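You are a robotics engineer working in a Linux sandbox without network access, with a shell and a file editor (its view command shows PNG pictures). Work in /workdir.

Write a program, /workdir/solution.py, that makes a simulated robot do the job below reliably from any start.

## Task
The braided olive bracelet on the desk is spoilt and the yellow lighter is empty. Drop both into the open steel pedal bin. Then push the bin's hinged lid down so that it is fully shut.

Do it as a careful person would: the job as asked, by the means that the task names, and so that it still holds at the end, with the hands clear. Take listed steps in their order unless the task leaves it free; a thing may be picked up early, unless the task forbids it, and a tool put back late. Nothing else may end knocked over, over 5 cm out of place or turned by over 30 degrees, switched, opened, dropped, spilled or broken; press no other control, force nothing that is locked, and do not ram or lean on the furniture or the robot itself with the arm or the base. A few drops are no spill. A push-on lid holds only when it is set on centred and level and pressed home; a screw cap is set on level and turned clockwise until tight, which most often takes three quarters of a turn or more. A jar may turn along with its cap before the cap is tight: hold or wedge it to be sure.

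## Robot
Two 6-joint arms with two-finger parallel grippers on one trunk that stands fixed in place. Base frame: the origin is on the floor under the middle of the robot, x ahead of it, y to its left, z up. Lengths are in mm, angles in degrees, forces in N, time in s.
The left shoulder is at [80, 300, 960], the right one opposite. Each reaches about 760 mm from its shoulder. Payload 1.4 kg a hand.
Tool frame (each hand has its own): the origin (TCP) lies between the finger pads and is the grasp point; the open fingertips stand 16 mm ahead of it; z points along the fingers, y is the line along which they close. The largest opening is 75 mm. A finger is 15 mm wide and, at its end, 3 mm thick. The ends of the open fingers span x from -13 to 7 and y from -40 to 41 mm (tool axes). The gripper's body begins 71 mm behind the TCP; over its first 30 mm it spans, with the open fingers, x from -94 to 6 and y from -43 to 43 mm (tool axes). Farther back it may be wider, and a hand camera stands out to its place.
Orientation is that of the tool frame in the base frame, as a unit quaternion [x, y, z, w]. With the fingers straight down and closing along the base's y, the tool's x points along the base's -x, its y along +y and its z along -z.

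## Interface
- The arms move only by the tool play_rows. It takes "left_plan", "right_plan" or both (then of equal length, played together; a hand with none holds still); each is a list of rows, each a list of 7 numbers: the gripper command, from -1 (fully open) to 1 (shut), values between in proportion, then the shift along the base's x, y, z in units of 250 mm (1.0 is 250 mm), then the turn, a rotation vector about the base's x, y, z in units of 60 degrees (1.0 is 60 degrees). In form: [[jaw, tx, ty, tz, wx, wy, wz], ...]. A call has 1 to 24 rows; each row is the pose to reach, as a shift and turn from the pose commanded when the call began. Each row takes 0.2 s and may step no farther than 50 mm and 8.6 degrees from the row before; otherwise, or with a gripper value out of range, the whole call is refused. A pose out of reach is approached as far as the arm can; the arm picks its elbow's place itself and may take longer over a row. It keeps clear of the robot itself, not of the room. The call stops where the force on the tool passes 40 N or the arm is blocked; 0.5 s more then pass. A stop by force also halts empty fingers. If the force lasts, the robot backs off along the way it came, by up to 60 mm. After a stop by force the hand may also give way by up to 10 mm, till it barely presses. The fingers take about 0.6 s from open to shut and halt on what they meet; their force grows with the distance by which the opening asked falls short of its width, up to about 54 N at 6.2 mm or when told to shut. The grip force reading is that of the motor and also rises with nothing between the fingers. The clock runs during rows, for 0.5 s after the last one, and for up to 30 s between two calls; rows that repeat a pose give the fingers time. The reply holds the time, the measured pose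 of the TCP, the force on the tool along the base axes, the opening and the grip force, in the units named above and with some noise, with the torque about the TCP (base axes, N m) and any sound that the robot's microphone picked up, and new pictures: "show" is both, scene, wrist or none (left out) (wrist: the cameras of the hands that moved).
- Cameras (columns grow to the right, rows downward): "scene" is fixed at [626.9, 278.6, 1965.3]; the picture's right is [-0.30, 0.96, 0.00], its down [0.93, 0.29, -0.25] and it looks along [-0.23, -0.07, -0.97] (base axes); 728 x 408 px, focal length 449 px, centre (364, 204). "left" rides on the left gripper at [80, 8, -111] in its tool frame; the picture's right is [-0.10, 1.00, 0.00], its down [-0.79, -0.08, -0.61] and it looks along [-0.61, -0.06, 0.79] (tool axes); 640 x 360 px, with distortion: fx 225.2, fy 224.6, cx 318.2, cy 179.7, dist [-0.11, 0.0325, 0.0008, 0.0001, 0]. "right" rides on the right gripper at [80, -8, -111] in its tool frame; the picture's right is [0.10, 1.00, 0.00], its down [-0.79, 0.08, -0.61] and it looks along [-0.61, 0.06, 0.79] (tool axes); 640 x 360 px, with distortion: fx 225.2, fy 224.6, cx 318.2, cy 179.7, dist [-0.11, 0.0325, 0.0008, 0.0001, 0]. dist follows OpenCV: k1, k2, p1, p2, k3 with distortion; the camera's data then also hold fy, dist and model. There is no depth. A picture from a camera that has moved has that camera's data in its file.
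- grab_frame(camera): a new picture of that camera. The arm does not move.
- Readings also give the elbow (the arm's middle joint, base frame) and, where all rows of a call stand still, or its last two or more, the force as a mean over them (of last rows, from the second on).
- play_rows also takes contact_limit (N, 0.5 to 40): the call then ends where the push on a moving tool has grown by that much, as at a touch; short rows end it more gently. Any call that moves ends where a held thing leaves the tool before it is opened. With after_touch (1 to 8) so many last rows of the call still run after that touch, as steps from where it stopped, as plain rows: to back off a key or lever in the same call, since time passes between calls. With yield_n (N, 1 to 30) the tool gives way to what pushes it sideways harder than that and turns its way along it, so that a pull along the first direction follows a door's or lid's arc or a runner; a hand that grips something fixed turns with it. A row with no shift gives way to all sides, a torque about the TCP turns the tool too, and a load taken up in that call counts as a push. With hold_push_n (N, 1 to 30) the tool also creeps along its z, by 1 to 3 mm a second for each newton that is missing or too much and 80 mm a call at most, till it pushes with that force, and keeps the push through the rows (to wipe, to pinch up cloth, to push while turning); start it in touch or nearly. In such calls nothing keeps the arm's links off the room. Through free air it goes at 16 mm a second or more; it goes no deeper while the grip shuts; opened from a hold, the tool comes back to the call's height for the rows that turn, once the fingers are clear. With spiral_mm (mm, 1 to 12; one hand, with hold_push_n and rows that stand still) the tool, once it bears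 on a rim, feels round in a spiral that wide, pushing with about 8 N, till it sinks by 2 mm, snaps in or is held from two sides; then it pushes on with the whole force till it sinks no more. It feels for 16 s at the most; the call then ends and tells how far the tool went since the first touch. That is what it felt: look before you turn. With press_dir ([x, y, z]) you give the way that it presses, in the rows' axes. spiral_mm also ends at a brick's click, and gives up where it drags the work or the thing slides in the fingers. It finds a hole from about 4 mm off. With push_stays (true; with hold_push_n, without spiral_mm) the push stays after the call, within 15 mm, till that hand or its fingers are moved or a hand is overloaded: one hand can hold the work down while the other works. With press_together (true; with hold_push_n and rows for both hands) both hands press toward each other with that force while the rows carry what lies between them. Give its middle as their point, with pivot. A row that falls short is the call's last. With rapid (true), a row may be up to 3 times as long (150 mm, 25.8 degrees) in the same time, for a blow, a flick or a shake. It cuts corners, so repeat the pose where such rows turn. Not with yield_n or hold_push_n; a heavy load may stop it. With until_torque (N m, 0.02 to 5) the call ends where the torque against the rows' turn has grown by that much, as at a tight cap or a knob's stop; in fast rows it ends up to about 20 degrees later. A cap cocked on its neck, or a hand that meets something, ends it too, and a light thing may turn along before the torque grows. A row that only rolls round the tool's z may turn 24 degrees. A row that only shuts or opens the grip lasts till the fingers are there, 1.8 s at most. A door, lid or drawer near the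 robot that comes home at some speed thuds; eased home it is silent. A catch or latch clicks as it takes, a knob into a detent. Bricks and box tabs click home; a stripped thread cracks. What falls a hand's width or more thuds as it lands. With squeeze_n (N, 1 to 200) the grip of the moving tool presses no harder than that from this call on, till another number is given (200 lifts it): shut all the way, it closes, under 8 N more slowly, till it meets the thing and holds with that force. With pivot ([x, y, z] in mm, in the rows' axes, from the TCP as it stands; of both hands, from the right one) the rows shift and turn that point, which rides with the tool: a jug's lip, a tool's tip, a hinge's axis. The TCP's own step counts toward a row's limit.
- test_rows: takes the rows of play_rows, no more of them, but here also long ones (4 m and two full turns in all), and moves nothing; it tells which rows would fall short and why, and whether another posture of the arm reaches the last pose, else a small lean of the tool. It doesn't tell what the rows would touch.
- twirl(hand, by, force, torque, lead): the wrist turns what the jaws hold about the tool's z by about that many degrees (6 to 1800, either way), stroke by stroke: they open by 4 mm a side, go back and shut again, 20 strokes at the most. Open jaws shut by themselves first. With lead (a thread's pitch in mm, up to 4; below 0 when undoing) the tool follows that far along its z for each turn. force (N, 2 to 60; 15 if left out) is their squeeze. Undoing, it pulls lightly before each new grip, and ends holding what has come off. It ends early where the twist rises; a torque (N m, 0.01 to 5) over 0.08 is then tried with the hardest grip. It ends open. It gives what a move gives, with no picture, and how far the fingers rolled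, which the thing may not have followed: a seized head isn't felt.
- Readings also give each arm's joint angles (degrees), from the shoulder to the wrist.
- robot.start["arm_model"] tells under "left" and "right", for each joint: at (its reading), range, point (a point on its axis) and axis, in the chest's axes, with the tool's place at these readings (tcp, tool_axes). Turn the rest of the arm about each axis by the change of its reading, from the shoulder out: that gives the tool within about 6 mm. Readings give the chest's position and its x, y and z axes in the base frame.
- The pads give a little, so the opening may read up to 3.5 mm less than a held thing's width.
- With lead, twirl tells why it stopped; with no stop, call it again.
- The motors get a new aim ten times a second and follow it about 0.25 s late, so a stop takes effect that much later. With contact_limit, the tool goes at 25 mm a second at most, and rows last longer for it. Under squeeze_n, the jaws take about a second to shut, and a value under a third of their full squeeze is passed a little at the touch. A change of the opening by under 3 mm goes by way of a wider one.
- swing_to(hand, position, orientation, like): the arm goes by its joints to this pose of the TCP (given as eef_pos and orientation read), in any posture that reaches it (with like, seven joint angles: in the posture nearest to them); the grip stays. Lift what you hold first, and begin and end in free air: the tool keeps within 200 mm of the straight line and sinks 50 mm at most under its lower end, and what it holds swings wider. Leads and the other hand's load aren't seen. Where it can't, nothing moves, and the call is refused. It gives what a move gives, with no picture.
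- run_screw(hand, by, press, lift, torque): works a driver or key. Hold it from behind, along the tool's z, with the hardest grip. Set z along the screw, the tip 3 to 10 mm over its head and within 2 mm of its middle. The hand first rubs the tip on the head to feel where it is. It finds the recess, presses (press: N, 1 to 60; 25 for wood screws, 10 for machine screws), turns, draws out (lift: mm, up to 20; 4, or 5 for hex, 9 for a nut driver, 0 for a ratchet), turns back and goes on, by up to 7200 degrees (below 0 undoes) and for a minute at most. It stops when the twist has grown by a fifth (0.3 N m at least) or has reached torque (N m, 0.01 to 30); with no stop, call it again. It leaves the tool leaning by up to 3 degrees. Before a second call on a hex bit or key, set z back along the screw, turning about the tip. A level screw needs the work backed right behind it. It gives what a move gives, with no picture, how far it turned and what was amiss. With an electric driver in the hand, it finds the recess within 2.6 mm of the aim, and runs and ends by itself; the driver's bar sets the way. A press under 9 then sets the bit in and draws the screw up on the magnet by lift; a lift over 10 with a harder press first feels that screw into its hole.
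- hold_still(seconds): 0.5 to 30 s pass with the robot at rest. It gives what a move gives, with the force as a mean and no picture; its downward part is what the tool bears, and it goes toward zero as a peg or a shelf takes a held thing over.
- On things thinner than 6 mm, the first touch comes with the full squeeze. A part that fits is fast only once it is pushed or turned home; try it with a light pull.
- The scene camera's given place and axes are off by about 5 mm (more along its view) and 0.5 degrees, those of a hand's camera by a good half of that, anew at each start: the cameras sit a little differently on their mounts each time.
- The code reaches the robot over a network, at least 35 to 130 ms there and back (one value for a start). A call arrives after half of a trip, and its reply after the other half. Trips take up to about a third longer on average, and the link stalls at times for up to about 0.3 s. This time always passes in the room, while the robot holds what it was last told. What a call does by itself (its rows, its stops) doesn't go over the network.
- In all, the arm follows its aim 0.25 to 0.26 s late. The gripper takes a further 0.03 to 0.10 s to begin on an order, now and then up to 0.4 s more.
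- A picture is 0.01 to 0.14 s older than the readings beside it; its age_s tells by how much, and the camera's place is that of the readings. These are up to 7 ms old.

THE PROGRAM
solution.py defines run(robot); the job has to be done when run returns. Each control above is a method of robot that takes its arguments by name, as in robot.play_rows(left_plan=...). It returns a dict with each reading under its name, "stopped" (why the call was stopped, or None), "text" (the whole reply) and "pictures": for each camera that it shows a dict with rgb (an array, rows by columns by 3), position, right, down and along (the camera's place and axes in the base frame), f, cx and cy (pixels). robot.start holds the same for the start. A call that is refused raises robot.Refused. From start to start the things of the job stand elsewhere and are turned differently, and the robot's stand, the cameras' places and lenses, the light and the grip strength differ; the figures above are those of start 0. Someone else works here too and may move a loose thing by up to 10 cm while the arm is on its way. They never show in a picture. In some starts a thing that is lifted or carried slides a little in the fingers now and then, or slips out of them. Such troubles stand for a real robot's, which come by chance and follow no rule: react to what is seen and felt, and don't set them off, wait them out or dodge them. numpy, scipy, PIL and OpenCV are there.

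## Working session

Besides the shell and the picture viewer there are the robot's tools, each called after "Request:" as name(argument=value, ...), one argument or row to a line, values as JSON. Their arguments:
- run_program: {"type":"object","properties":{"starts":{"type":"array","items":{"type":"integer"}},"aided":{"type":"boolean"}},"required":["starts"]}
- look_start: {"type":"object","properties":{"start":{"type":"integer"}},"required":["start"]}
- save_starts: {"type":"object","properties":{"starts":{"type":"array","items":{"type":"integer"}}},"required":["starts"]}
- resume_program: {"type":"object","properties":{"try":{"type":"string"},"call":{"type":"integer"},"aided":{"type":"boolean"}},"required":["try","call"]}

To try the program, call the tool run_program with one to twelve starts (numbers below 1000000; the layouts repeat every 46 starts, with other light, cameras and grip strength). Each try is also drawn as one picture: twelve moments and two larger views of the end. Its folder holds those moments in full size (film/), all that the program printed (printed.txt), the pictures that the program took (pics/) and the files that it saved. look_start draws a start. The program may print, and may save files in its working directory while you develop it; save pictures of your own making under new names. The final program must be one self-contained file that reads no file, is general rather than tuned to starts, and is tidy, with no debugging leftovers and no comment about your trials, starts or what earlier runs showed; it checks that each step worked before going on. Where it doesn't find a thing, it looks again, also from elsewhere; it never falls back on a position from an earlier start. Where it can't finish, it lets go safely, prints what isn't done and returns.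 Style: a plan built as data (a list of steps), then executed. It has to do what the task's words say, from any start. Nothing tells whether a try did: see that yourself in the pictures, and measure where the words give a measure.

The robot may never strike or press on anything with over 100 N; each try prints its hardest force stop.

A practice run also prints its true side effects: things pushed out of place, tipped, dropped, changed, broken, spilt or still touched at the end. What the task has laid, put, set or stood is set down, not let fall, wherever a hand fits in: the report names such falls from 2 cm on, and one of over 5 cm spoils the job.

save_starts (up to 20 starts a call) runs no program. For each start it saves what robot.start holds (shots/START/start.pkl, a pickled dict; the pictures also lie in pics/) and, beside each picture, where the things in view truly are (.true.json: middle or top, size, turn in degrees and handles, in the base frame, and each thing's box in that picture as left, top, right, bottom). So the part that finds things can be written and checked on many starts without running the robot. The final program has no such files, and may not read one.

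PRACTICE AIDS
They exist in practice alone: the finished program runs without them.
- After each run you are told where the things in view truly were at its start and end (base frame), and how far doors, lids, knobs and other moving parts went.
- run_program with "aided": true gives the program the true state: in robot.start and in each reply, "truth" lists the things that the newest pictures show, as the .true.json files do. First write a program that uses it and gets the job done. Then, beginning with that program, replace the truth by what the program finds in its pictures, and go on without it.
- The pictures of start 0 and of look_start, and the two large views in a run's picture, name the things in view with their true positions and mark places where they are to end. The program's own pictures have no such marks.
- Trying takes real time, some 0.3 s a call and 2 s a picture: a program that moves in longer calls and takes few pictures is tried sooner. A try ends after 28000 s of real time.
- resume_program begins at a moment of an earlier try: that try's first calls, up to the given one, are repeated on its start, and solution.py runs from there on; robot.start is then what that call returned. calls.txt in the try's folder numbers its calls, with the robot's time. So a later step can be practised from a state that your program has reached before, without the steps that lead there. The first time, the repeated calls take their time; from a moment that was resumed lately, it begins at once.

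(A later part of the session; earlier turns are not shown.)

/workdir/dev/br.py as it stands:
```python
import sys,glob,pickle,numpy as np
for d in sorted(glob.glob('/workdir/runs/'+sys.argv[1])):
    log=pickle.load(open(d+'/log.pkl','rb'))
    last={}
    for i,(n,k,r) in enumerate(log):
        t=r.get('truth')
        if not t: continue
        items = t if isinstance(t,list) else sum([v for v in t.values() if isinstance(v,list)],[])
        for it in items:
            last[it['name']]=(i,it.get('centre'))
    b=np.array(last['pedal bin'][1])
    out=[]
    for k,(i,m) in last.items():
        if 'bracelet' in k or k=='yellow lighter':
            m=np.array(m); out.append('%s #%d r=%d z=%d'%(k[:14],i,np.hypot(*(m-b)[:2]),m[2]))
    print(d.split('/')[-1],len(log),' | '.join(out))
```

Request:
run_program(
  starts=[3,17,21,49,27,30,31,32,33,34,36,39],
  aided=true,
)

```text
start 3: the program ran to its end; ended at 107 s after 66 calls; force stops 0; side effects: none; picture: runs/016_start3/film.png
truly, at the start (base frame, mm): olive bracelet with the bare white core middle [465.0, 303.0, 760.0], turned 174.0 degrees; pedal bin middle [530.0, -200.0, 652.0], turned 145.0 degrees; yellow lighter middle [654.0, 141.0, 756.0], turned -29.0 degrees; pedal bin lid middle [446.0, -321.0, 954.0], turned to 93.6 degrees (shut 0.0, open 94.0); bracelet tail middle [507.0, 414.0, 752.0]; cracked phone middle [441.0, 465.0, 754.0], turned -92.0 degrees; olive spool middle [647.0, 317.0, 818.0], turned -90.0 degrees; lighter button middle [619.0, 153.0, 755.0], slid to -0.0 (shut 0.0, open 4.0); loose spool end middle [678.0, 267.0, 755.0]; cord offcut middle [587.0, 597.0, 752.0]; cord offcut middle [624.0, 593.0, 752.0]
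truly, at the end (base frame, mm): pedal bin middle [530.0, -200.0, 652.0], turned 145.0 degrees; yellow lighter middle [457.0, -186.0, 510.0], turned -16.0 degrees; pedal bin lid middle [531.0, -199.0, 843.0], turned to -0.0 degrees (shut 0.0, open 94.0); cracked phone middle [440.0, 468.0, 754.0], turned -92.0 degrees; olive spool middle [647.0, 317.0, 818.0], turned -90.0 degrees; loose spool end middle [678.0, 267.0, 755.0]
truly, parts that move: pedal bin lid turns from 0 (shut) to 94 (open) degrees: 93.6 at the start, -0 to 94 on the way, -0 at the end; lighter button slides from 0 (shut) to 4 (open) mm: -0 at the start, -0 to -0 on the way, -0 at the end; pedal turns from 0 (shut) to 6 (open) degrees: -0 at the start, -0 to -0 on the way, -0 at the end

start 17: the program ran to its end; ended at 102 s after 63 calls; force stops 0; side effects: none; picture: runs/016_start17/film.png
truly, at the start (base frame, mm): olive bracelet with the bare white core middle [471.0, 362.0, 760.0], turned 2.0 degrees; pedal bin middle [530.0, -150.0, 652.0], turned 145.0 degrees; yellow lighter middle [645.0, 141.0, 756.0], turned 35.0 degrees; pedal bin lid middle [445.0, -271.0, 954.0], turned to 94.0 degrees (shut 0.0, open 94.0); bracelet tail middle [366.0, 318.0, 736.0]; cracked phone middle [441.0, 515.0, 754.0], turned -92.0 degrees; olive spool middle [647.0, 367.0, 818.0], turned -90.0 degrees; loose spool end middle [678.0, 317.0, 755.0]; cord offcut middle [587.0, 647.0, 752.0]; cord offcut middle [624.0, 643.0, 752.0]; black chair middle [548.0, -215.0, 414.0], turned -180.0 degrees
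truly, at the end (base frame, mm): pedal bin middle [530.0, -150.0, 652.0], turned 145.0 degrees; yellow lighter middle [533.0, -122.0, 528.0], turned -46.0 degrees; pedal bin lid middle [531.0, -149.0, 843.0], turned to -0.0 degrees (shut 0.0, open 94.0); cracked phone middle [441.0, 515.0, 754.0], turned -92.0 degrees; olive spool middle [647.0, 367.0, 818.0], turned -90.0 degrees; loose spool end middle [678.0, 317.0, 755.0]
truly, parts that move: pedal bin lid turns from 0 (shut) to 94 (open) degrees: 94 at the start, -0 to 94 on the way, -0 at the end; pedal turns from 0 (shut) to 6 (open) degrees: -0 at the start, -0 to -0 on the way, -0 at the end; lighter button slides from 0 (shut) to 4 (open) mm: -0 at the start, -0 to -0 on the way, -0 at the end

start 21: the program ran to its end; ended at 114 s after 72 calls; force stops 0; side effects: none; picture: runs/016_start21/film.png
truly, at the start (base frame, mm): olive bracelet with the bare white core middle [489.0, 294.0, 760.0], turned 3.0 degrees; pedal bin middle [530.0, -200.0, 652.0], turned 145.0 degrees; yellow lighter middle [470.0, 39.0, 756.0], turned -178.0 degrees; pedal bin lid middle [445.0, -321.0, 954.0], turned to 94.0 degrees (shut 0.0, open 94.0); bracelet tail middle [378.0, 247.0, 744.0]; cracked phone middle [441.0, 465.0, 754.0], turned -92.0 degrees; olive spool middle [647.0, 317.0, 818.0], turned -90.0 degrees; lighter button middle [506.0, 47.0, 755.0], slid to -0.0 (shut 0.0, open 4.0); loose spool end middle [678.0, 267.0, 755.0]; cord offcut middle [587.0, 597.0, 752.0]; cord offcut middle [624.0, 593.0, 752.0]
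truly, at the end (base frame, mm): pedal bin middle [530.0, -200.0, 652.0], turned 145.0 degrees; yellow lighter middle [560.0, -203.0, 523.0], turned -168.0 degrees; pedal bin lid middle [531.0, -199.0, 843.0], turned to -0.0 degrees (shut 0.0, open 94.0); cracked phone middle [441.0, 465.0, 754.0], turned -92.0 degrees; olive spool middle [647.0, 317.0, 818.0], turned -90.0 degrees; loose spool end middle [678.0, 267.0, 755.0]
truly, parts that move: pedal bin lid turns from 0 (shut) to 94 (open) degrees: 94 at the start, -0 to 94 on the way, -0 at the end; lighter button slides from 0 (shut) to 4 (open) mm: -0 at the start, -0 to -0 on the way, -0 at the end; pedal turns from 0 (shut) to 6 (open) degrees: -0 at the start, -0 to -0 on the way, -0 at the end

start 49: the program ran to its end; ended at 101 s after 64 calls; force stops 0; side effects: none; picture: runs/016_start49/film.png
truly, at the start (base frame, mm): olive bracelet with the bare white core middle [465.0, 303.0, 760.0], turned 174.0 degrees; pedal bin middle [530.0, -200.0, 652.0], turned 145.0 degrees; yellow lighter middle [654.0, 141.0, 756.0], turned -29.0 degrees; pedal bin lid middle [445.0, -321.0, 954.0], turned to 93.8 degrees (shut 0.0, open 94.0); bracelet tail middle [507.0, 414.0, 752.0]; cracked phone middle [441.0, 465.0, 754.0], turned -92.0 degrees; olive spool middle [647.0, 317.0, 818.0], turned -90.0 degrees; lighter button middle [619.0, 153.0, 755.0], slid to -0.0 (shut 0.0, open 4.0); loose spool end middle [678.0, 267.0, 755.0]; cord offcut middle [587.0, 597.0, 752.0]; cord offcut middle [624.0, 593.0, 752.0]
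truly, at the end (base frame, mm): pedal bin middle [530.0, -200.0, 652.0], turned 145.0 degrees; yellow lighter middle [548.0, -167.0, 521.0], turned -97.0 degrees; pedal bin lid middle [531.0, -199.0, 843.0], turned to -0.0 degrees (shut 0.0, open 94.0); cracked phone middle [441.0, 465.0, 754.0], turned -92.0 degrees; olive spool middle [647.0, 317.0, 818.0], turned -90.0 degrees; loose spool end middle [678.0, 267.0, 755.0]
truly, parts that move: pedal bin lid turns from 0 (shut) to 94 (open) degrees: 93.8 at the start, -0 to 94 on the way, -0 at the end; lighter button slides from 0 (shut) to 4 (open) mm: -0 at the start, -0 to -0 on the way, -0 at the end; pedal turns from 0 (shut) to 6 (open) degrees: -0 at the start, -0 to -0 on the way, -0 at the end

start 27: the program ran to its end; ended at 108 s after 57 calls; force stops 0; side effects: none; picture: runs/016_start27/film.png
truly, at the start (base frame, mm): olive bracelet with the bare white core middle [544.0, 347.0, 760.0], turned -90.0 degrees; pedal bin middle [530.0, -200.0, 652.0], turned 145.0 degrees; yellow lighter middle [451.0, 39.0, 756.0], turned -160.0 degrees; pedal bin lid middle [445.0, -321.0, 954.0], turned to 94.0 degrees (shut 0.0, open 94.0); cracked phone middle [441.0, 465.0, 754.0], turned -92.0 degrees; bracelet tail middle [503.0, 465.0, 752.0]; cord offcut middle [587.0, 597.0, 752.0]; cord offcut middle [624.0, 593.0, 752.0]; olive spool middle [647.0, 317.0, 818.0], turned -90.0 degrees; loose spool end middle [678.0, 267.0, 755.0]
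truly, at the end (base frame, mm): pedal bin middle [530.0, -200.0, 652.0], turned 145.0 degrees; yellow lighter middle [544.0, -273.0, 510.0], turned 131.0 degrees; pedal bin lid middle [531.0, -199.0, 843.0], turned to -0.0 degrees (shut 0.0, open 94.0); cracked phone middle [441.0, 465.0, 754.0], turned -92.0 degrees; olive spool middle [647.0, 317.0, 818.0], turned -90.0 degrees
truly, parts that move: pedal bin lid turns from 0 (shut) to 94 (open) degrees: 94 at the start, -0 to 94 on the way, -0 at the end; lighter button slides from 0 (shut) to 4 (open) mm: -0 at the start, -0 to -0 on the way, -0 at the end; pedal turns from 0 (shut) to 6 (open) degrees: -0 at the start, -0 to -0 on the way, -0 at the end

start 30: the program ran to its end; ended at 101 s after 59 calls; force stops 0; side effects: none; picture: runs/016_start30/film.png
truly, at the start (base frame, mm): olive bracelet with the bare white core middle [494.0, 397.0, 760.0], turned -90.0 degrees; pedal bin middle [480.0, -150.0, 652.0], turned 145.0 degrees; yellow lighter middle [403.0, 144.0, 756.0], turned 88.0 degrees; pedal bin lid middle [395.0, -271.0, 954.0], turned to 94.0 degrees (shut 0.0, open 94.0); cracked phone middle [391.0, 515.0, 754.0], turned -92.0 degrees; bracelet tail middle [453.0, 515.0, 752.0]; olive spool middle [597.0, 367.0, 818.0], turned -90.0 degrees; loose spool end middle [628.0, 317.0, 755.0]; black chair middle [498.0, -215.0, 414.0], turned -180.0 degrees; lighter button middle [408.0, 108.0, 755.0], slid to -0.0 (shut 0.0, open 4.0)
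truly, at the end (base frame, mm): pedal bin middle [480.0, -150.0, 652.0], turned 145.0 degrees; yellow lighter middle [482.0, -128.0, 519.0], turned 62.0 degrees; pedal bin lid middle [481.0, -149.0, 843.0], turned to -0.0 degrees (shut 0.0, open 94.0); cracked phone middle [391.0, 515.0, 754.0], turned -92.0 degrees; olive spool middle [597.0, 367.0, 818.0], turned -90.0 degrees; loose spool end middle [628.0, 317.0, 755.0]
truly, parts that move: pedal bin lid turns from 0 (shut) to 94 (open) degrees: 94 at the start, -0 to 94 on the way, -0 at the end; lighter button slides from 0 (shut) to 4 (open) mm: -0 at the start, -0 to -0 on the way, -0 at the end; pedal turns from 0 (shut) to 6 (open) degrees: -0 at the start, -0 to -0 on the way, -0 at the end

start 31: the program ran to its end; ended at 106 s after 59 calls; force stops 0; side effects: none; picture: runs/016_start31/film.png
truly, at the start (base frame, mm): olive bracelet with the bare white core middle [494.0, 397.0, 760.0], turned -90.0 degrees; pedal bin middle [480.0, -150.0, 652.0], turned 145.0 degrees; yellow lighter middle [452.0, 284.0, 756.0], turned 151.0 degrees; pedal bin lid middle [395.0, -271.0, 954.0], turned to 94.0 degrees (shut 0.0, open 94.0); cracked phone middle [391.0, 515.0, 754.0], turned -92.0 degrees; bracelet tail middle [453.0, 515.0, 752.0]; cord offcut middle [537.0, 647.0, 752.0]; olive spool middle [597.0, 367.0, 818.0], turned -90.0 degrees; lighter button middle [487.0, 272.0, 755.0], slid to -0.0 (shut 0.0, open 4.0); black chair middle [498.0, -215.0, 414.0], turned -180.0 degrees
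truly, at the end (base frame, mm): pedal bin middle [480.0, -150.0, 652.0], turned 145.0 degrees; yellow lighter middle [523.0, -164.0, 510.0], turned -13.0 degrees; pedal bin lid middle [481.0, -149.0, 843.0], turned to -0.0 degrees (shut 0.0, open 94.0); cracked phone middle [391.0, 515.0, 754.0], turned -92.0 degrees; olive spool middle [597.0, 367.0, 818.0], turned -90.0 degrees; loose spool end middle [628.0, 317.0, 755.0]
truly, parts that move: pedal bin lid turns from 0 (shut) to 94 (open) degrees: 94 at the start, -0 to 94 on the way, -0 at the end; lighter button slides from 0 (shut) to 4 (open) mm: -0 at the start, -0 to -0 on the way, -0 at the end; pedal turns from 0 (shut) to 6 (open) degrees: -0 at the start, -0 to -0 on the way, -0 at the end

start 32: the program ran to its end; ended at 132 s after 72 calls; force stops 0; side effects: none; picture: runs/016_start32/film.png
truly, at the start (base frame, mm): olive bracelet with the bare white core middle [582.0, 456.0, 760.0], turned -82.0 degrees; pedal bin middle [530.0, -200.0, 652.0], turned 145.0 degrees; yellow lighter middle [412.0, 103.0, 756.0], turned 124.0 degrees; pedal bin lid middle [445.0, -321.0, 954.0], turned to 94.0 degrees (shut 0.0, open 94.0); cracked phone middle [441.0, 465.0, 754.0], turned -92.0 degrees; bracelet tail middle [525.0, 567.0, 752.0]; cord offcut middle [587.0, 597.0, 752.0]; olive spool middle [647.0, 317.0, 818.0], turned -90.0 degrees; loose spool end middle [678.0, 267.0, 755.0]
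truly, at the end (base frame, mm): pedal bin middle [530.0, -200.0, 652.0], turned 145.0 degrees; yellow lighter middle [570.0, -167.0, 517.0], turned 107.0 degrees; pedal bin lid middle [531.0, -199.0, 843.0], turned to -0.0 degrees (shut 0.0, open 94.0); cracked phone middle [441.0, 465.0, 754.0], turned -92.0 degrees; olive spool middle [647.0, 317.0, 818.0], turned -90.0 degrees
truly, parts that move: pedal bin lid turns from 0 (shut) to 94 (open) degrees: 94 at the start, -0 to 94 on the way, -0 at the end; lighter button slides from 0 (shut) to 4 (open) mm: -0 at the start, -0 to -0 on the way, -0 at the end; phone side key slides from 0 (shut) to 2 (open) mm: -0 at the start, -0 to -0 on the way, -0 at the end; pedal turns from 0 (shut) to 6 (open) degrees: -0 at the start, -0 to -0 on the way, -0 at the end
Trying again: the yellow lighter is not where the hand was aiming.

start 33: the program ran to its end; ended at 106 s after 59 calls; force stops 0; side effects: none; picture: runs/016_start33/film.png
truly, at the start (base frame, mm): olive bracelet with the bare white core middle [544.0, 347.0, 760.0], turned -90.0 degrees; pedal bin middle [530.0, -200.0, 652.0], turned 145.0 degrees; yellow lighter middle [531.0, 88.0, 756.0], turned 42.0 degrees; pedal bin lid middle [445.0, -321.0, 954.0], turned to 94.0 degrees (shut 0.0, open 94.0); cracked phone middle [441.0, 465.0, 754.0], turned -92.0 degrees; bracelet tail middle [503.0, 465.0, 752.0]; cord offcut middle [587.0, 597.0, 752.0]; olive spool middle [647.0, 317.0, 818.0], turned -90.0 degrees; loose spool end middle [678.0, 267.0, 755.0]
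truly, at the end (base frame, mm): pedal bin middle [530.0, -200.0, 652.0], turned 145.0 degrees; yellow lighter middle [523.0, -151.0, 510.0], turned -6.0 degrees; pedal bin lid middle [531.0, -199.0, 843.0], turned to -0.0 degrees (shut 0.0, open 94.0); cracked phone middle [441.0, 465.0, 754.0], turned -92.0 degrees; olive spool middle [647.0, 317.0, 818.0], turned -90.0 degrees; loose spool end middle [678.0, 267.0, 755.0]
truly, parts that move: pedal bin lid turns from 0 (shut) to 94 (open) degrees: 94 at the start, -0 to 94 on the way, -0 at the end; lighter button slides from 0 (shut) to 4 (open) mm: -0 at the start, -0 to -0 on the way, -0 at the end; pedal turns from 0 (shut) to 6 (open) degrees: -0 at the start, -0 to -0 on the way, -0 at the end

start 34: the program ran to its end; ended at 100 s after 60 calls; force stops 0; side effects: none; picture: runs/016_start34/film.png
truly, at the start (base frame, mm): olive bracelet with the bare white core middle [472.0, 348.0, 760.0], turned 168.0 degrees; pedal bin middle [530.0, -150.0, 652.0], turned 145.0 degrees; yellow lighter middle [515.0, 232.0, 756.0], turned -5.0 degrees; pedal bin lid middle [445.0, -271.0, 954.0], turned to 94.0 degrees (shut 0.0, open 94.0); lighter button middle [478.0, 229.0, 755.0], slid to -0.0 (shut 0.0, open 4.0); bracelet tail middle [513.0, 456.0, 752.0]; cracked phone middle [441.0, 515.0, 754.0], turned -92.0 degrees; olive spool middle [647.0, 367.0, 818.0], turned -90.0 degrees; loose spool end middle [678.0, 317.0, 755.0]; cord offcut middle [587.0, 647.0, 752.0]; cord offcut middle [624.0, 643.0, 752.0]; black chair middle [548.0, -215.0, 414.0], turned -180.0 degrees
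truly, at the end (base frame, mm): pedal bin middle [530.0, -150.0, 652.0], turned 145.0 degrees; yellow lighter middle [555.0, -86.0, 510.0], turned -93.0 degrees; pedal bin lid middle [531.0, -149.0, 843.0], turned to -0.0 degrees (shut 0.0, open 94.0); cracked phone middle [441.0, 515.0, 754.0], turned -92.0 degrees; olive spool middle [647.0, 367.0, 818.0], turned -90.0 degrees; loose spool end middle [678.0, 317.0, 755.0]
truly, parts that move: pedal bin lid turns from 0 (shut) to 94 (open) degrees: 94 at the start, -0 to 94 on the way, -0 at the end; lighter button slides from 0 (shut) to 4 (open) mm: -0 at the start, -0 to -0 on the way, -0 at the end; pedal turns from 0 (shut) to 6 (open) degrees: -0 at the start, -0 to -0 on the way, -0 at the end

start 36: the program ran to its end; ended at 99 s after 59 calls; force stops 0; side effects: none; picture: runs/016_start36/film.png
truly, at the start (base frame, mm): olive bracelet with the bare white core middle [494.0, 397.0, 760.0], turned -90.0 degrees; pedal bin middle [480.0, -150.0, 652.0], turned 145.0 degrees; yellow lighter middle [383.0, 175.0, 756.0], turned 85.0 degrees; pedal bin lid middle [395.0, -271.0, 954.0], turned to 94.0 degrees (shut 0.0, open 94.0); cracked phone middle [391.0, 515.0, 754.0], turned -92.0 degrees; bracelet tail middle [453.0, 515.0, 752.0]; cord offcut middle [537.0, 647.0, 752.0]; olive spool middle [597.0, 367.0, 818.0], turned -90.0 degrees; black chair middle [498.0, -215.0, 414.0], turned -180.0 degrees; lighter button middle [386.0, 138.0, 755.0], slid to -0.0 (shut 0.0, open 4.0)
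truly, at the end (base frame, mm): pedal bin middle [480.0, -150.0, 652.0], turned 145.0 degrees; yellow lighter middle [486.0, -218.0, 510.0], turned 31.0 degrees; pedal bin lid middle [481.0, -149.0, 843.0], turned to -0.0 degrees (shut 0.0, open 94.0); cracked phone middle [391.0, 515.0, 754.0], turned -92.0 degrees; olive spool middle [597.0, 367.0, 818.0], turned -90.0 degrees; loose spool end middle [628.0, 317.0, 755.0]
truly, parts that move: pedal bin lid turns from 0 (shut) to 94 (open) degrees: 94 at the start, -0 to 94 on the way, -0 at the end; lighter button slides from 0 (shut) to 4 (open) mm: -0 at the start, -0 to -0 on the way, -0 at the end; pedal turns from 0 (shut) to 6 (open) degrees: -0 at the start, -0 to -0 on the way, -0 at the end

start 39: the program ran to its end; ended at 125 s after 69 calls; force stops 0; side effects: none; picture: runs/016_start39/film.png
truly, at the start (base frame, mm): olive bracelet with the bare white core middle [544.0, 347.0, 760.0], turned -90.0 degrees; pedal bin middle [530.0, -200.0, 652.0], turned 145.0 degrees; yellow lighter middle [512.0, 124.0, 756.0], turned 102.0 degrees; pedal bin lid middle [445.0, -321.0, 954.0], turned to 94.0 degrees (shut 0.0, open 94.0); cracked phone middle [441.0, 465.0, 754.0], turned -92.0 degrees; bracelet tail middle [503.0, 465.0, 752.0]; cord offcut middle [587.0, 597.0, 752.0]; olive spool middle [647.0, 317.0, 818.0], turned -90.0 degrees; loose spool end middle [678.0, 267.0, 755.0]
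truly, at the end (base frame, mm): pedal bin middle [530.0, -200.0, 652.0], turned 145.0 degrees; yellow lighter middle [602.0, -207.0, 513.0], turned 12.0 degrees; pedal bin lid middle [531.0, -199.0, 843.0], turned to -0.0 degrees (shut 0.0, open 94.0); cracked phone middle [441.0, 465.0, 754.0], turned -92.0 degrees; olive spool middle [647.0, 317.0, 818.0], turned -90.0 degrees; loose spool end middle [678.0, 267.0, 755.0]
truly, parts that move: pedal bin lid turns from 0 (shut) to 94 (open) degrees: 94 at the start, -0 to 94 on the way, -0 at the end; lighter button slides from 0 (shut) to 4 (open) mm: -0 at the start, -0 to -0 on the way, -0 at the end; pedal turns from 0 (shut) to 6 (open) degrees: -0 at the start, -0 to -0 on the way, -0 at the end
Trying again: the yellow lighter is not where the hand was aiming.
```

```bash
cd /workdir/dev; python3 summ.py '016*' | grep -v 'push\|cpu\|^   S.br([0-9,-]*)0.[0-3]. S.li' | cut -c1-520; python3 br.py '016*'
```

```text
== 016_start17
  S.bin(531,-158)1.20 
   S.sp(654,359)0.69 S.br(481,349)0.73 Gl[l12 c0 s0 r55] w.br(482,361,+0)1.16 Gl[l11 c0 s0 r66] w.br(476,363,+0)1.17 m0/4 <dz2 F7> m0/0 GAP5.6 <letgo held [541, -142, 938] off 18 lean 50 yz 0.38> w.brIN(531,-158)0.00 shake S.br(936,826)0.03 
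   S.li(652,134)0.96 Gl[l38 c-2 s-20 r53] w.li(660,134,+16)1.63 Gl[l38 c-2 s-20 r53] w.li(649,135,+16)1.54 m2/11 <dz11 F8> m0/2 GAP23.2 <letgo held [525, -134, 908] off 24 lean 50 yz -01> THUD S.li(850,825)0.09 
== 016_start21
  S.bin(529,-197)1.22 
   S.br(491,298)0.63 LOOK LOOK w.sp(606,312)0.37 Gl[l-12 c0 s0 r61] w.br(475,307,-8)1.11 Gl[l-12 c0 s0 r66] w.br(481,302,-16)1.20 m5/5 <dz2 F10> m1/1 GAP8.6 <letgo held [528, -171, 938] off 26 lean 29 yz 0.50> w.brIN(554,-238)0.23 shake S.br(379,-47)0.08 
   S.li(467,44)1.23 Gl[l12 c0 s-10 r60] w.li(464,60,-16)1.50 Gl[l12 c0 s-5 r76] w.li(473,51,-16)1.63 m10/15 w.li(473,50,-16)1.45 m2/2 <dz-1 F6> m0/0 GAP23.4 <letgo held [534, -186, 936] off 11 lean 60 yz -01> THUD S.li(518,-19)0.10 
== 016_start27
  S.bin(531,-203)1.33 
   S.sp(651,314)0.66 S.br(548,346)0.80 Gl[l-5 c-5 s0 r59] w.br(544,346,-8)1.00 Gl[l-5 c-5 s0 r64] w.br(543,348,-8)1.01 m5/5 <dz2 F6> m0/0 GAP6.1 <letgo held [534, -189, 939] off 14 lean 40 yz -0.55> w.brIN(572,-188)0.46 S.br(488,559)0.15 
   S.li(452,36)1.37 Gl[l11 c0 s0 r62] w.li(454,38,-16)1.24 Gl[l11 c0 s0 r63] w.li(454,41,-8)1.32 m6/6 <dz2 F5> m2/2 GAP23.4 <letgo held [539, -189, 939] off 16 lean 60 yz -01> THUD S.li(398,-53)0.12 
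== 016_start3
  S.bin(534,-204)1.22 
   S.sp(646,310)0.65 S.br(469,291)0.35 LOOK S.br(464,296)1.02 Gl[l6 c0 s0 r69] w.br(465,317,+0)1.24 Gl[l6 c0 s0 r75] w.br(459,314,+0)1.24 m0/2 <dz-1 F10> m0/0 GAP6.8 <letgo held [541, -195, 933] off 11 lean 50 yz -0.39> w.brIN(534,-204)0.00 shake S.br(381,509)0.26 
   S.li(657,134)0.58 Gl[l39 c0 s10 r51] w.li(667,138,+16)1.24 Gl[l38 c3 s10 r53] w.li(671,131,+8)1.42 m6/9 <dz10 F8> m1/1 GAP23.2 <letgo held [541, -195, 899] off 11 lean 60 yz 0.43> THUD S.li(636,354)0.13 
== 016_start30
  S.bin(479,-143)1.34 
   S.sp(600,374)0.64 S.br(499,406)0.69 Gl[l-5 c-5 s0 r58] w.br(495,403,-8)0.98 Gl[l-5 c-5 s0 r59] w.br(492,402,-8)0.99 m5/6 <dz1 F8> m0/0 GAP5.7 <letgo held [489, -133, 934] off 13 lean 20 yz -0.35> w.brIN(518,-88)0.64 S.br(432,164)0.03 
   S.li(408,155)0.90 Gl[l0 c0 s-5 r74] w.li(405,145,-16)1.76 Gl[l-6 c0 s0 r71] w.li(402,150,-16)1.77 m2/5 <dz3 F6> m0/0 GAP23.5 <letgo held [477, -122, 902] off 20 lean 30 yz -0.51> THUD S.li(467,33)0.12 
== 016_start31
  S.bin(481,-149)1.11 
   S.sp(598,370)0.39 S.br(493,402)0.69 Gl[l-6 c0 s0 r59] w.br(488,395,-8)1.01 Gl[l-6 c0 s0 r59] w.br(488,396,-8)1.06 m3/4 <dz0 F6> m0/0 GAP6.2 <letgo held [491, -138, 931] off 13 lean 30 yz -0.51> w.brIN(471,-95)1.11 S.br(436,266)0.02 
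   S.li(452,288)0.94 Gl[l11 c0 s-5 r54] w.li(454,285,-16)1.74 Gl[l11 c0 s-5 r55] w.li(453,285,-8)1.66 m0/0 <dz-1 F9> m0/0 GAP23.5 <letgo held [490, -139, 902] off 12 lean 30 yz 0.50> THUD S.li(470,29)0.10 
== 016_start32
  S.bin(530,-197)1.13 
   S.sp(646,319)0.61 S.br(579,459)0.77 Gl[l18 c0 s0 r66] w.br(587,467,+0)1.24 Gl[l18 c0 s-15 r68] w.br(585,465,+0)1.31 m1/1 <dz3 F6> m0/0 GAP6.5 <letgo held [537, -187, 924] off 12 lean 48 yz -0.37> w.brIN(530,-197)0.00 shake S.br(613,636)0.03 
   S.li(410,109)0.85 Gl[l6 c0 s0 r75] w.li(420,91,-16)1.76 Gl[l6 c0 s-5 r75] w.li(420,30,+16)1.71 <Trying again: the yellow lighter is not where the hand was aiming.> S.li(513,-19)0.13 LOOK S.li(419,20)0.82 Gl[l24 c0 s-5 r73] w.li(429,2,+0)1.40 Gl[l24 c0 s-5 r60] w.li(426,0,+0)1.12 m4/4 <dz6 F10> m1/1 GAP23.4 <letgo held [539, -181, 939] off 18 lean 60 yz 01> THUD S.li(517,-20)0.11 
== 016_start33
  S.bin(524,-200)1.14 
   S.sp(645,315)0.65 S.br(543,347)0.71 Gl[l-5 c-5 s0 r59] w.br(543,350,-16)1.02 Gl[l-5 c-5 s0 r61] w.br(543,348,-16)1.02 m2/5 <dz-1 F6> m0/0 GAP5.9 <letgo held [530, -191, 931] off 10 lean 40 yz -0.64> w.brIN(540,-153)0.79 S.br(478,551)0.20 
   S.li(530,89)0.91 Gl[l17 c-3 s-5 r69] w.li(549,95,-16)1.30 Gl[l23 c-2 s-5 r68] w.li(547,93,-8)2.03 m4/5 <dz4 F6> m2/2 GAP23.7 <letgo held [519, -180, 897] off 20 lean 49 yz -0.38> THUD S.li(519,-24)0.09 
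== 016_start34
  S.bin(533,-150)1.19 
   S.sp(649,366)0.64 S.br(477,345)0.87 Gl[l12 c0 s0 r67] w.br(472,351,-8)1.17 Gl[l11 c0 s0 r68] w.br(473,350,-8)1.19 m1/1 <dz-1 F8> m0/0 GAP4.5 <letgo held [542, -134, 937] off 18 lean 50 yz 0.38> THUD S.br(533,203)0.04 
   S.li(520,232)1.01 Gl[l12 c0 s-5 r62] w.li(526,232,-16)1.04 Gl[l11 c0 s0 r60] w.li(526,232,-8)1.71 m0/2 <dz-1 F6> m0/0 GAP23.7 <letgo held [542, -142, 907] off 12 lean 51 yz -0.39> THUD S.li(691,349)0.10 
== 016_start36
  S.bin(486,-163)1.22 
   S.sp(603,359)0.55 S.br(496,389)0.79 Gl[l-6 c0 s0 r59] w.br(494,392,-8)0.97 Gl[l-6 c0 s0 r62] w.br(496,393,-8)1.03 m2/2 <dz1 F7> m1/1 GAP5.8 <letgo held [493, -150, 938] off 14 lean 30 yz -0.51> w.brIN(522,-72)0.86 S.br(329,156)0.01 
   S.li(387,167)0.94 Gl[l0 c0 s0 r73] w.li(385,180,-16)1.62 Gl[l0 c0 s0 r74] w.li(387,184,-16)1.83 m3/7 <dz0 F10> m0/0 GAP23.5 <letgo held [484, -144, 904] off 18 lean 30 yz -0.51> THUD S.li(422,612)0.21 
== 016_start39
  S.bin(527,-208)1.15 
   S.sp(648,316)0.66 S.br(543,348)0.69 Gl[l-6 c0 s0 r56] w.br(543,344,-16)0.98 Gl[l-6 c0 s0 r53] w.br(543,346,-16)1.03 m3/4 <dz0 F10> m0/0 GAP6.3 <letgo held [536, -198, 929] off 13 lean 40 yz -0.65> w.brIN(545,-157)0.83 S.br(471,555)0.20 
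   S.li(509,123)0.80 Gl[l-6 c0 s-15 r71] w.li(512,128,-16)1.55 Gl[l-6 c0 s-10 r71] w.li(460,149,-16)1.83 <Trying again: the yellow lighter is not where the hand was aiming.> S.li(520,-29)0.08 LOOK S.li(460,139)0.84 Gl[l6 c0 s0 r75] w.li(467,131,-16)1.90 Gl[l6 c0 s0 r75] w.li(466,129,-16)2.02 m6/6 <dz-1 F7> m0/1 GAP23.4 <letgo held [537, -189, 939] off 21 lean 59 yz 02> THUD S.li(373,-64)0.09 
== 016_start49
  S.bin(526,-207)1.35 
   S.sp(649,310)0.70 S.br(469,298)0.85 Gl[l6 c0 s0 r62] w.br(470,306,+0)1.17 Gl[l6 c0 s0 r61] w.br(468,306,-8)1.18 m1/4 <dz1 F7> m0/0 GAP5.1 <letgo held [523, -187, 931] off 20 lean 50 yz 0.38> THUD S.br(510,509)0.17 
   S.li(656,133)1.18 Gl[l38 c3 s5 r53] w.li(673,136,+8)1.47 Gl[l41 c2 s5 r44] w.li(665,130,+8)1.59 m8/9 w.li(667,128,+8)1.57 m1/2 <dz12 F6> m0/1 GAP23.4 <letgo held [532, -197, 898] off 11 lean 59 yz 0.43> THUD S.li(564,-29)0.11 
016_start17 64 olive bracelet #52 r=57 z=513 | yellow lighter #63 r=28 z=528 | bracelet tail #45 r=89 z=511
016_start21 73 olive bracelet #72 r=37 z=513 | yellow lighter #72 r=30 z=523 | bracelet tail #70 r=54 z=508
016_start27 58 olive bracelet #57 r=44 z=514 | yellow lighter #57 r=74 z=510 | bracelet tail #23 r=70 z=515
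016_start3 67 olive bracelet #66 r=61 z=514 | yellow lighter #66 r=74 z=510 | bracelet tail #46 r=83 z=516
016_start30 60 olive bracelet #26 r=76 z=547 | yellow lighter #59 r=22 z=519 | bracelet tail #26 r=92 z=539
016_start31 60 olive bracelet #25 r=64 z=516 | yellow lighter #59 r=45 z=510 | bracelet tail #24 r=84 z=513
016_start32 73 olive bracelet #72 r=45 z=514 | yellow lighter #72 r=51 z=517 | bracelet tail #70 r=56 z=509
016_start33 60 olive bracelet #59 r=56 z=516 | yellow lighter #59 r=49 z=510 | bracelet tail #25 r=91 z=513
016_start34 61 olive bracelet #48 r=57 z=514 | yellow lighter #60 r=68 z=510 | bracelet tail #40 r=81 z=507
016_start36 60 olive bracelet #48 r=45 z=514 | yellow lighter #59 r=68 z=510 | bracelet tail #23 r=53 z=509
016_start39 70 olive bracelet #69 r=49 z=512 | yellow lighter #69 r=72 z=513 | bracelet tail #25 r=41 z=517
016_start49 65 olive bracelet #64 r=53 z=514 | yellow lighter #64 r=37 z=521 | bracelet tail #23 r=87 z=507
```

```bash
cd /workdir/runs; grep -l -i "slipped" */dbg.txt; grep -h -i "slipped" */dbg.txt | sort | uniq -c | head -20; ls | wc -l
```

```text
012_start23/dbg.txt
      1      letgo SLIPPED [257.0, 444.0, 879.0] off 345 lean 24 yz 0.11
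      1 Trying again: the yellow lighter has slipped out of the fingers.
64
```

Request:
run_program(
  starts=[0,2,5,8,19,22,23,25,26,28,29,41],
  aided=true,
)

```text
start 0: the program ran to its end; ended at 116 s after 60 calls; force stops 0; side effects: none; picture: runs/017_start0/film.png
truly, at the start (base frame, mm): olive bracelet with the bare white core middle [143.0, 563.0, 760.0], turned -137.0 degrees; pedal bin middle [516.0, 233.0, 652.0], turned -170.0 degrees; yellow lighter middle [223.0, 398.0, 756.0], turned -48.0 degrees; pedal bin lid middle [542.0, 88.0, 954.0], turned to 94.0 degrees (shut 0.0, open 94.0); pedal middle [490.0, 381.0, 519.0], turned to -0.0 degrees (shut 0.0, open 6.0); loose spool end middle [291.0, 668.0, 755.0]; olive spool middle [233.0, 682.0, 818.0], turned -45.0 degrees; black chair middle [575.0, 200.0, 414.0], turned -135.0 degrees
truly, at the end (base frame, mm): pedal bin middle [516.0, 233.0, 652.0], turned -170.0 degrees; yellow lighter middle [522.0, 247.0, 510.0], turned -101.0 degrees; pedal bin lid middle [516.0, 234.0, 843.0], turned to -0.0 degrees (shut 0.0, open 94.0); olive spool middle [233.0, 682.0, 818.0], turned -45.0 degrees; loose spool end middle [291.0, 668.0, 755.0]; cracked phone middle [-17.0, 640.0, 754.0], turned -47.0 degrees
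truly, parts that move: pedal bin lid turns from 0 (shut) to 94 (open) degrees: 94 at the start, -0 to 94 on the way, -0 at the end; pedal turns from 0 (shut) to 6 (open) degrees: -0 at the start, -0 to -0 on the way, -0 at the end; lighter button slides from 0 (shut) to 4 (open) mm: -0 at the start, -0 to -0 on the way, -0 at the end

start 2: the program ran to its end; ended at 110 s after 60 calls; force stops 0; side effects: none; picture: runs/017_start2/film.png
truly, at the start (base frame, mm): olive bracelet with the bare white core middle [494.0, 397.0, 760.0], turned -90.0 degrees; pedal bin middle [480.0, -150.0, 652.0], turned 145.0 degrees; yellow lighter middle [341.0, 133.0, 756.0], turned -159.0 degrees; pedal bin lid middle [395.0, -271.0, 954.0], turned to 94.0 degrees (shut 0.0, open 94.0); cracked phone middle [391.0, 515.0, 754.0], turned -92.0 degrees; bracelet tail middle [453.0, 515.0, 752.0]; olive spool middle [597.0, 367.0, 818.0], turned -90.0 degrees; loose spool end middle [628.0, 317.0, 755.0]; lighter button middle [372.0, 151.0, 755.0], slid to -0.0 (shut 0.0, open 4.0); black chair middle [498.0, -215.0, 414.0], turned -180.0 degrees
truly, at the end (base frame, mm): pedal bin middle [480.0, -150.0, 652.0], turned 145.0 degrees; yellow lighter middle [494.0, -118.0, 520.0], turned -126.0 degrees; pedal bin lid middle [481.0, -149.0, 843.0], turned to -0.0 degrees (shut 0.0, open 94.0); cracked phone middle [391.0, 515.0, 754.0], turned -92.0 degrees; olive spool middle [597.0, 367.0, 818.0], turned -90.0 degrees; loose spool end middle [628.0, 317.0, 755.0]
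truly, parts that move: pedal bin lid turns from 0 (shut) to 94 (open) degrees: 94 at the start, -0 to 94 on the way, -0 at the end; lighter button slides from 0 (shut) to 4 (open) mm: -0 at the start, -0 to -0 on the way, -0 at the end; pedal turns from 0 (shut) to 6 (open) degrees: -0 at the start, -0 to -0 on the way, -0 at the end

start 5: the program ran to its end; ended at 125 s after 71 calls; force stops 0; side effects: none; picture: runs/017_start5/film.png
truly, at the start (base frame, mm): olive bracelet with the bare white core middle [281.0, 277.0, 760.0], turned -45.0 degrees; pedal bin middle [658.0, -120.0, 652.0], turned -170.0 degrees; yellow lighter middle [308.0, 128.0, 756.0], turned -148.0 degrees; pedal bin lid middle [684.0, -266.0, 954.0], turned to 94.0 degrees (shut 0.0, open 94.0); olive spool middle [375.0, 328.0, 818.0], turned -45.0 degrees; bracelet tail middle [168.0, 330.0, 752.0]; lighter button middle [335.0, 152.0, 755.0], slid to -0.0 (shut 0.0, open 4.0); cracked phone middle [125.0, 287.0, 754.0], turned -47.0 degrees; cord offcut middle [134.0, 484.0, 752.0]
truly, at the end (base frame, mm): pedal bin middle [658.0, -120.0, 652.0], turned -170.0 degrees; yellow lighter middle [675.0, -150.0, 526.0], turned 117.0 degrees; pedal bin lid middle [658.0, -119.0, 843.0], turned to -0.0 degrees (shut 0.0, open 94.0); olive spool middle [375.0, 328.0, 818.0], turned -45.0 degrees; loose spool end middle [432.0, 315.0, 755.0]; cracked phone middle [125.0, 287.0, 754.0], turned -47.0 degrees; cord offcut middle [134.0, 484.0, 752.0]
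truly, parts that move: pedal bin lid turns from 0 (shut) to 94 (open) degrees: 94 at the start, -0 to 94 on the way, -0 at the end; lighter button slides from 0 (shut) to 4 (open) mm: -0 at the start, -0 to -0 on the way, -0 at the end; phone side key slides from 0 (shut) to 2 (open) mm: -0 at the start, -0 to -0 on the way, -0 at the end; pedal turns from 0 (shut) to 6 (open) degrees: -0 at the start, -0 to -0 on the way, -0 at the end

start 8: the program ran to its end; ended at 108 s after 59 calls; force stops 0; side effects: none; picture: runs/017_start8/film.png
truly, at the start (base frame, mm): olive bracelet with the bare white core middle [641.0, 508.0, 760.0], turned -14.0 degrees; pedal bin middle [580.0, -150.0, 652.0], turned 145.0 degrees; yellow lighter middle [457.0, 219.0, 756.0], turned -158.0 degrees; pedal bin lid middle [495.0, -271.0, 954.0], turned to 94.0 degrees (shut 0.0, open 94.0); cracked phone middle [491.0, 515.0, 754.0], turned -92.0 degrees; bracelet tail middle [558.0, 523.0, 752.0]; cord offcut middle [637.0, 647.0, 752.0]; lighter button middle [488.0, 238.0, 755.0], slid to -0.0 (shut 0.0, open 4.0); olive spool middle [697.0, 367.0, 818.0], turned -90.0 degrees
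truly, at the end (base frame, mm): pedal bin middle [580.0, -150.0, 652.0], turned 145.0 degrees; yellow lighter middle [623.0, -134.0, 522.0], turned 159.0 degrees; pedal bin lid middle [581.0, -149.0, 843.0], turned to -0.0 degrees (shut 0.0, open 94.0); cracked phone middle [491.0, 515.0, 754.0], turned -92.0 degrees; olive spool middle [697.0, 367.0, 818.0], turned -90.0 degrees
truly, parts that move: pedal bin lid turns from 0 (shut) to 94 (open) degrees: 94 at the start, -0 to 94 on the way, -0 at the end; lighter button slides from 0 (shut) to 4 (open) mm: -0 at the start, -0 to -0 on the way, -0 at the end; pedal turns from 0 (shut) to 6 (open) degrees: -0 at the start, -0 to -0 on the way, -0 at the end

start 19: the program ran to its end; ended at 95 s after 59 calls; force stops 0; side effects: none; picture: runs/017_start19/film.png
truly, at the start (base frame, mm): olive bracelet with the bare white core middle [568.0, 340.0, 760.0], turned 93.0 degrees; pedal bin middle [580.0, -150.0, 652.0], turned 145.0 degrees; yellow lighter middle [682.0, 122.0, 756.0], turned 114.0 degrees; pedal bin lid middle [495.0, -271.0, 954.0], turned to 94.0 degrees (shut 0.0, open 94.0); cracked phone middle [491.0, 515.0, 754.0], turned -92.0 degrees; cord offcut middle [637.0, 647.0, 752.0]; olive spool middle [697.0, 367.0, 818.0], turned -90.0 degrees; bracelet tail middle [616.0, 225.0, 752.0]
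truly, at the end (base frame, mm): pedal bin middle [580.0, -150.0, 652.0], turned 145.0 degrees; yellow lighter middle [563.0, -177.0, 510.0], turned 51.0 degrees; pedal bin lid middle [581.0, -149.0, 843.0], turned to -0.0 degrees (shut 0.0, open 94.0); cracked phone middle [491.0, 515.0, 754.0], turned -92.0 degrees; olive spool middle [697.0, 367.0, 818.0], turned -90.0 degrees
truly, parts that move: pedal bin lid turns from 0 (shut) to 94 (open) degrees: 94 at the start, -0 to 94 on the way, -0 at the end; pedal turns from 0 (shut) to 6 (open) degrees: -0 at the start, -0 to -0 on the way, -0 at the end; lighter button slides from 0 (shut) to 4 (open) mm: -0 at the start, -0 to -0 on the way, -0 at the end

start 22: the program ran to its end; ended at 113 s after 57 calls; force stops 0; side effects: none; picture: runs/017_start22/film.png
truly, at the start (base frame, mm): olive bracelet with the bare white core middle [666.0, 512.0, 760.0], turned 64.0 degrees; pedal bin middle [580.0, -150.0, 652.0], turned 145.0 degrees; yellow lighter middle [502.0, 165.0, 756.0], turned 31.0 degrees; pedal bin lid middle [495.0, -271.0, 954.0], turned to 94.0 degrees (shut 0.0, open 94.0); cracked phone middle [491.0, 515.0, 754.0], turned -92.0 degrees; cord offcut middle [637.0, 647.0, 752.0]; bracelet tail middle [650.0, 389.0, 752.0]; olive spool middle [697.0, 367.0, 818.0], turned -90.0 degrees
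truly, at the end (base frame, mm): pedal bin middle [580.0, -150.0, 652.0], turned 145.0 degrees; yellow lighter middle [619.0, -175.0, 522.0], turned -28.0 degrees; pedal bin lid middle [581.0, -149.0, 843.0], turned to -0.0 degrees (shut 0.0, open 94.0); cracked phone middle [491.0, 515.0, 754.0], turned -92.0 degrees; olive spool middle [697.0, 367.0, 818.0], turned -90.0 degrees
truly, parts that move: pedal bin lid turns from 0 (shut) to 94 (open) degrees: 94 at the start, -0 to 94 on the way, -0 at the end; lighter button slides from 0 (shut) to 4 (open) mm: -0 at the start, -0 to -0 on the way, -0 at the end; phone side key slides from 0 (shut) to 2 (open) mm: -0 at the start, -0 to -0 on the way, -0 at the end

start 23: the program ran to its end; ended at 104 s after 58 calls; force stops 0; side effects: none; picture: runs/017_start23/film.png
truly, at the start (base frame, mm): olive bracelet with the bare white core middle [97.0, 512.0, 760.0], turned -130.0 degrees; pedal bin middle [481.0, 198.0, 652.0], turned -170.0 degrees; yellow lighter middle [226.0, 414.0, 756.0], turned 38.0 degrees; pedal bin lid middle [507.0, 52.0, 954.0], turned to 94.0 degrees (shut 0.0, open 94.0); pedal middle [455.0, 346.0, 519.0], turned to -0.0 degrees (shut 0.0, open 6.0); loose spool end middle [256.0, 633.0, 755.0]; olive spool middle [198.0, 646.0, 818.0], turned -45.0 degrees; black chair middle [539.0, 164.0, 414.0], turned -135.0 degrees
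truly, at the end (base frame, mm): pedal bin middle [481.0, 198.0, 652.0], turned -170.0 degrees; yellow lighter middle [485.0, 200.0, 510.0], turned 76.0 degrees; pedal bin lid middle [481.0, 199.0, 843.0], turned to -0.0 degrees (shut 0.0, open 94.0); olive spool middle [198.0, 646.0, 818.0], turned -45.0 degrees; loose spool end middle [256.0, 633.0, 755.0]; phone side key middle [-20.0, 628.0, 754.0], slid to -0.0 (shut 0.0, open 2.0); cracked phone middle [-52.0, 605.0, 754.0], turned -47.0 degrees
truly, parts that move: pedal bin lid turns from 0 (shut) to 94 (open) degrees: 94 at the start, -0 to 94 on the way, -0 at the end; pedal turns from 0 (shut) to 6 (open) degrees: -0 at the start, -0 to -0 on the way, -0 at the end; lighter button slides from 0 (shut) to 4 (open) mm: -0 at the start, -0 to -0 on the way, -0 at the end; phone side key slides from 0 (shut) to 2 (open) mm: -0 at the start, -0 to -0 on the way, -0 at the end

start 25: the program ran to its end; ended at 122 s after 68 calls; force stops 0; side effects: none; picture: runs/017_start25/film.png
truly, at the start (base frame, mm): olive bracelet with the bare white core middle [210.0, 630.0, 760.0], turned -45.0 degrees; pedal bin middle [587.0, 233.0, 652.0], turned -170.0 degrees; yellow lighter middle [296.0, 495.0, 756.0], turned 171.0 degrees; pedal bin lid middle [613.0, 88.0, 954.0], turned to 94.0 degrees (shut 0.0, open 94.0); lighter button middle [332.0, 496.0, 755.0], slid to -0.0 (shut 0.0, open 4.0); olive spool middle [304.0, 682.0, 818.0], turned -45.0 degrees
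truly, at the end (base frame, mm): pedal bin middle [587.0, 233.0, 652.0], turned -170.0 degrees; yellow lighter middle [671.0, 188.0, 510.0], turned -120.0 degrees; pedal bin lid middle [587.0, 234.0, 843.0], turned to -0.0 degrees (shut 0.0, open 94.0); olive spool middle [304.0, 682.0, 818.0], turned -45.0 degrees; loose spool end middle [362.0, 668.0, 755.0]; cracked phone middle [54.0, 640.0, 754.0], turned -47.0 degrees
truly, parts that move: pedal bin lid turns from 0 (shut) to 94 (open) degrees: 94 at the start, -0 to 94 on the way, -0 at the end; lighter button slides from 0 (shut) to 4 (open) mm: -0 at the start, -0 to -0 on the way, -0 at the end; pedal turns from 0 (shut) to 6 (open) degrees: -0 at the start, -0 to -0 on the way, -0 at the end
Trying again: the yellow lighter is not where the hand was aiming.

start 26: the program ran to its end; ended at 121 s after 69 calls; force stops 0; side effects: none; picture: runs/017_start26/film.png
truly, at the start (base frame, mm): olive bracelet with the bare white core middle [473.0, 292.0, 760.0], turned 101.0 degrees; pedal bin middle [480.0, -200.0, 652.0], turned 145.0 degrees; yellow lighter middle [514.0, 153.0, 756.0], turned 77.0 degrees; pedal bin lid middle [395.0, -321.0, 954.0], turned to 94.0 degrees (shut 0.0, open 94.0); cracked phone middle [391.0, 465.0, 754.0], turned -92.0 degrees; olive spool middle [597.0, 317.0, 818.0], turned -90.0 degrees; bracelet tail middle [542.0, 188.0, 752.0]; lighter button middle [512.0, 117.0, 755.0], slid to -0.0 (shut 0.0, open 4.0); loose spool end middle [628.0, 267.0, 755.0]; cord offcut middle [537.0, 597.0, 752.0]; cord offcut middle [574.0, 593.0, 752.0]; black chair middle [498.0, -265.0, 414.0], turned -180.0 degrees; pedal middle [566.0, -77.0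, 519.0], turned to -0.0 degrees (shut 0.0, open 6.0)
truly, at the end (base frame, mm): pedal bin middle [480.0, -200.0, 652.0], turned 145.0 degrees; pedal bin lid middle [481.0, -199.0, 843.0], turned to -0.0 degrees (shut 0.0, open 94.0); cracked phone middle [391.0, 465.0, 754.0], turned -92.0 degrees; olive spool middle [597.0, 317.0, 818.0], turned -90.0 degrees
truly, parts that move: pedal bin lid turns from 0 (shut) to 94 (open) degrees: 94 at the start, -0 to 94 on the way, -0 at the end; lighter button slides from 0 (shut) to 4 (open) mm: -0 at the start, -0 to -0 on the way, -0 at the end; pedal turns from 0 (shut) to 6 (open) degrees: -0 at the start, -0 to -0 on the way, -0 at the end

start 28: the program ran to its end; ended at 119 s after 62 calls; force stops 1, the hardest at 40 N; side effects: none; picture: runs/017_start28/film.png
truly, at the start (base frame, mm): olive bracelet with the bare white core middle [350.0, 203.0, 760.0], turned 133.0 degrees; pedal bin middle [729.0, -120.0, 652.0], turned -170.0 degrees; yellow lighter middle [547.0, 172.0, 756.0], turned -174.0 degrees; pedal bin lid middle [754.0, -266.0, 954.0], turned to 94.0 degrees (shut 0.0, open 94.0); phone side key middle [228.0, 310.0, 754.0], slid to -0.0 (shut 0.0, open 2.0); olive spool middle [446.0, 328.0, 818.0], turned -45.0 degrees; cracked phone middle [195.0, 287.0, 754.0], turned -47.0 degrees; cord offcut middle [205.0, 484.0, 752.0]; bracelet tail middle [461.0, 145.0, 752.0]; cord offcut middle [234.0, 507.0, 752.0]; lighter button middle [582.0, 183.0, 755.0], slid to -0.0 (shut 0.0, open 4.0)
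truly, at the end (base frame, mm): pedal bin middle [729.0, -120.0, 652.0], turned -170.0 degrees; yellow lighter middle [765.0, -73.0, 510.0], turned -104.0 degrees; pedal bin lid middle [728.0, -119.0, 843.0], turned to -0.0 degrees (shut 0.0, open 94.0); olive spool middle [446.0, 328.0, 818.0], turned -45.0 degrees; cracked phone middle [195.0, 287.0, 754.0], turned -47.0 degrees; loose spool end middle [503.0, 315.0, 755.0]
truly, parts that move: pedal bin lid turns from 0 (shut) to 94 (open) degrees: 94 at the start, -0 to 94 on the way, -0 at the end; phone side key slides from 0 (shut) to 2 (open) mm: -0 at the start, -0 to -0 on the way, -0 at the end; lighter button slides from 0 (shut) to 4 (open) mm: -0 at the start, -0 to -0 on the way, -0 at the end; pedal turns from 0 (shut) to 6 (open) degrees: -0 at the start, -0 to -0 on the way, -0 at the end

start 29: the program ran to its end; ended at 118 s after 61 calls; force stops 0; side effects: none; picture: runs/017_start29/film.png
truly, at the start (base frame, mm): olive bracelet with the bare white core middle [281.0, 206.0, 760.0], turned -45.0 degrees; pedal bin middle [658.0, -191.0, 652.0], turned -170.0 degrees; yellow lighter middle [523.0, 55.0, 756.0], turned -100.0 degrees; pedal bin lid middle [684.0, -337.0, 954.0], turned to 94.0 degrees (shut 0.0, open 94.0); olive spool middle [375.0, 257.0, 818.0], turned -45.0 degrees; loose spool end middle [432.0, 244.0, 755.0]; lighter button middle [523.0, 92.0, 755.0], slid to -0.0 (shut 0.0, open 4.0); bracelet tail middle [168.0, 260.0, 752.0]; cracked phone middle [125.0, 216.0, 754.0], turned -47.0 degrees
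truly, at the end (base frame, mm): pedal bin middle [658.0, -191.0, 652.0], turned -170.0 degrees; yellow lighter middle [598.0, -173.0, 522.0], turned -95.0 degrees; pedal bin lid middle [658.0, -190.0, 843.0], turned to -0.0 degrees (shut 0.0, open 94.0); olive spool middle [375.0, 257.0, 818.0], turned -45.0 degrees; loose spool end middle [432.0, 244.0, 755.0]; cracked phone middle [125.0, 216.0, 754.0], turned -47.0 degrees
truly, parts that move: pedal bin lid turns from 0 (shut) to 94 (open) degrees: 94 at the start, -0 to 94 on the way, -0 at the end; lighter button slides from 0 (shut) to 4 (open) mm: -0 at the start, -0 to -0 on the way, -0 at the end; phone side key slides from 0 (shut) to 2 (open) mm: -0 at the start, -0 to -0 on the way, -0 at the end; pedal turns from 0 (shut) to 6 (open) degrees: -0 at the start, -0 to -0 on the way, -0 at the end

start 41: the program ran to its end; ended at 104 s after 61 calls; force stops 0; side effects: none; picture: runs/017_start41/film.png
truly, at the start (base frame, mm): olive bracelet with the bare white core middle [519.0, 495.0, 760.0], turned -84.0 degrees; pedal bin middle [480.0, -150.0, 652.0], turned 145.0 degrees; yellow lighter middle [529.0, 239.0, 756.0], turned 34.0 degrees; pedal bin lid middle [395.0, -271.0, 954.0], turned to 94.0 degrees (shut 0.0, open 94.0); cracked phone middle [391.0, 515.0, 754.0], turned -92.0 degrees; bracelet tail middle [465.0, 607.0, 752.0]; cord offcut middle [537.0, 647.0, 752.0]; olive spool middle [597.0, 367.0, 818.0], turned -90.0 degrees; black chair middle [498.0, -215.0, 414.0], turned -180.0 degrees
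truly, at the end (base frame, mm): pedal bin middle [480.0, -150.0, 652.0], turned 145.0 degrees; yellow lighter middle [478.0, -134.0, 528.0], turned -6.0 degrees; pedal bin lid middle [481.0, -149.0, 843.0], turned to -0.0 degrees (shut 0.0, open 94.0); cracked phone middle [391.0, 515.0, 754.0], turned -92.0 degrees; olive spool middle [597.0, 367.0, 818.0], turned -90.0 degrees; loose spool end middle [628.0, 317.0, 755.0]
truly, parts that move: pedal bin lid turns from 0 (shut) to 94 (open) degrees: 94 at the start, -0 to 94 on the way, -0 at the end; phone side key slides from 0 (shut) to 2 (open) mm: -0 at the start, -0 to -0 on the way, -0 at the end; lighter button slides from 0 (shut) to 4 (open) mm: -0 at the start, -0 to -0 on the way, -0 at the end; pedal turns from 0 (shut) to 6 (open) degrees: -0 at the start, -0 to -0 on the way, -0 at the end
```

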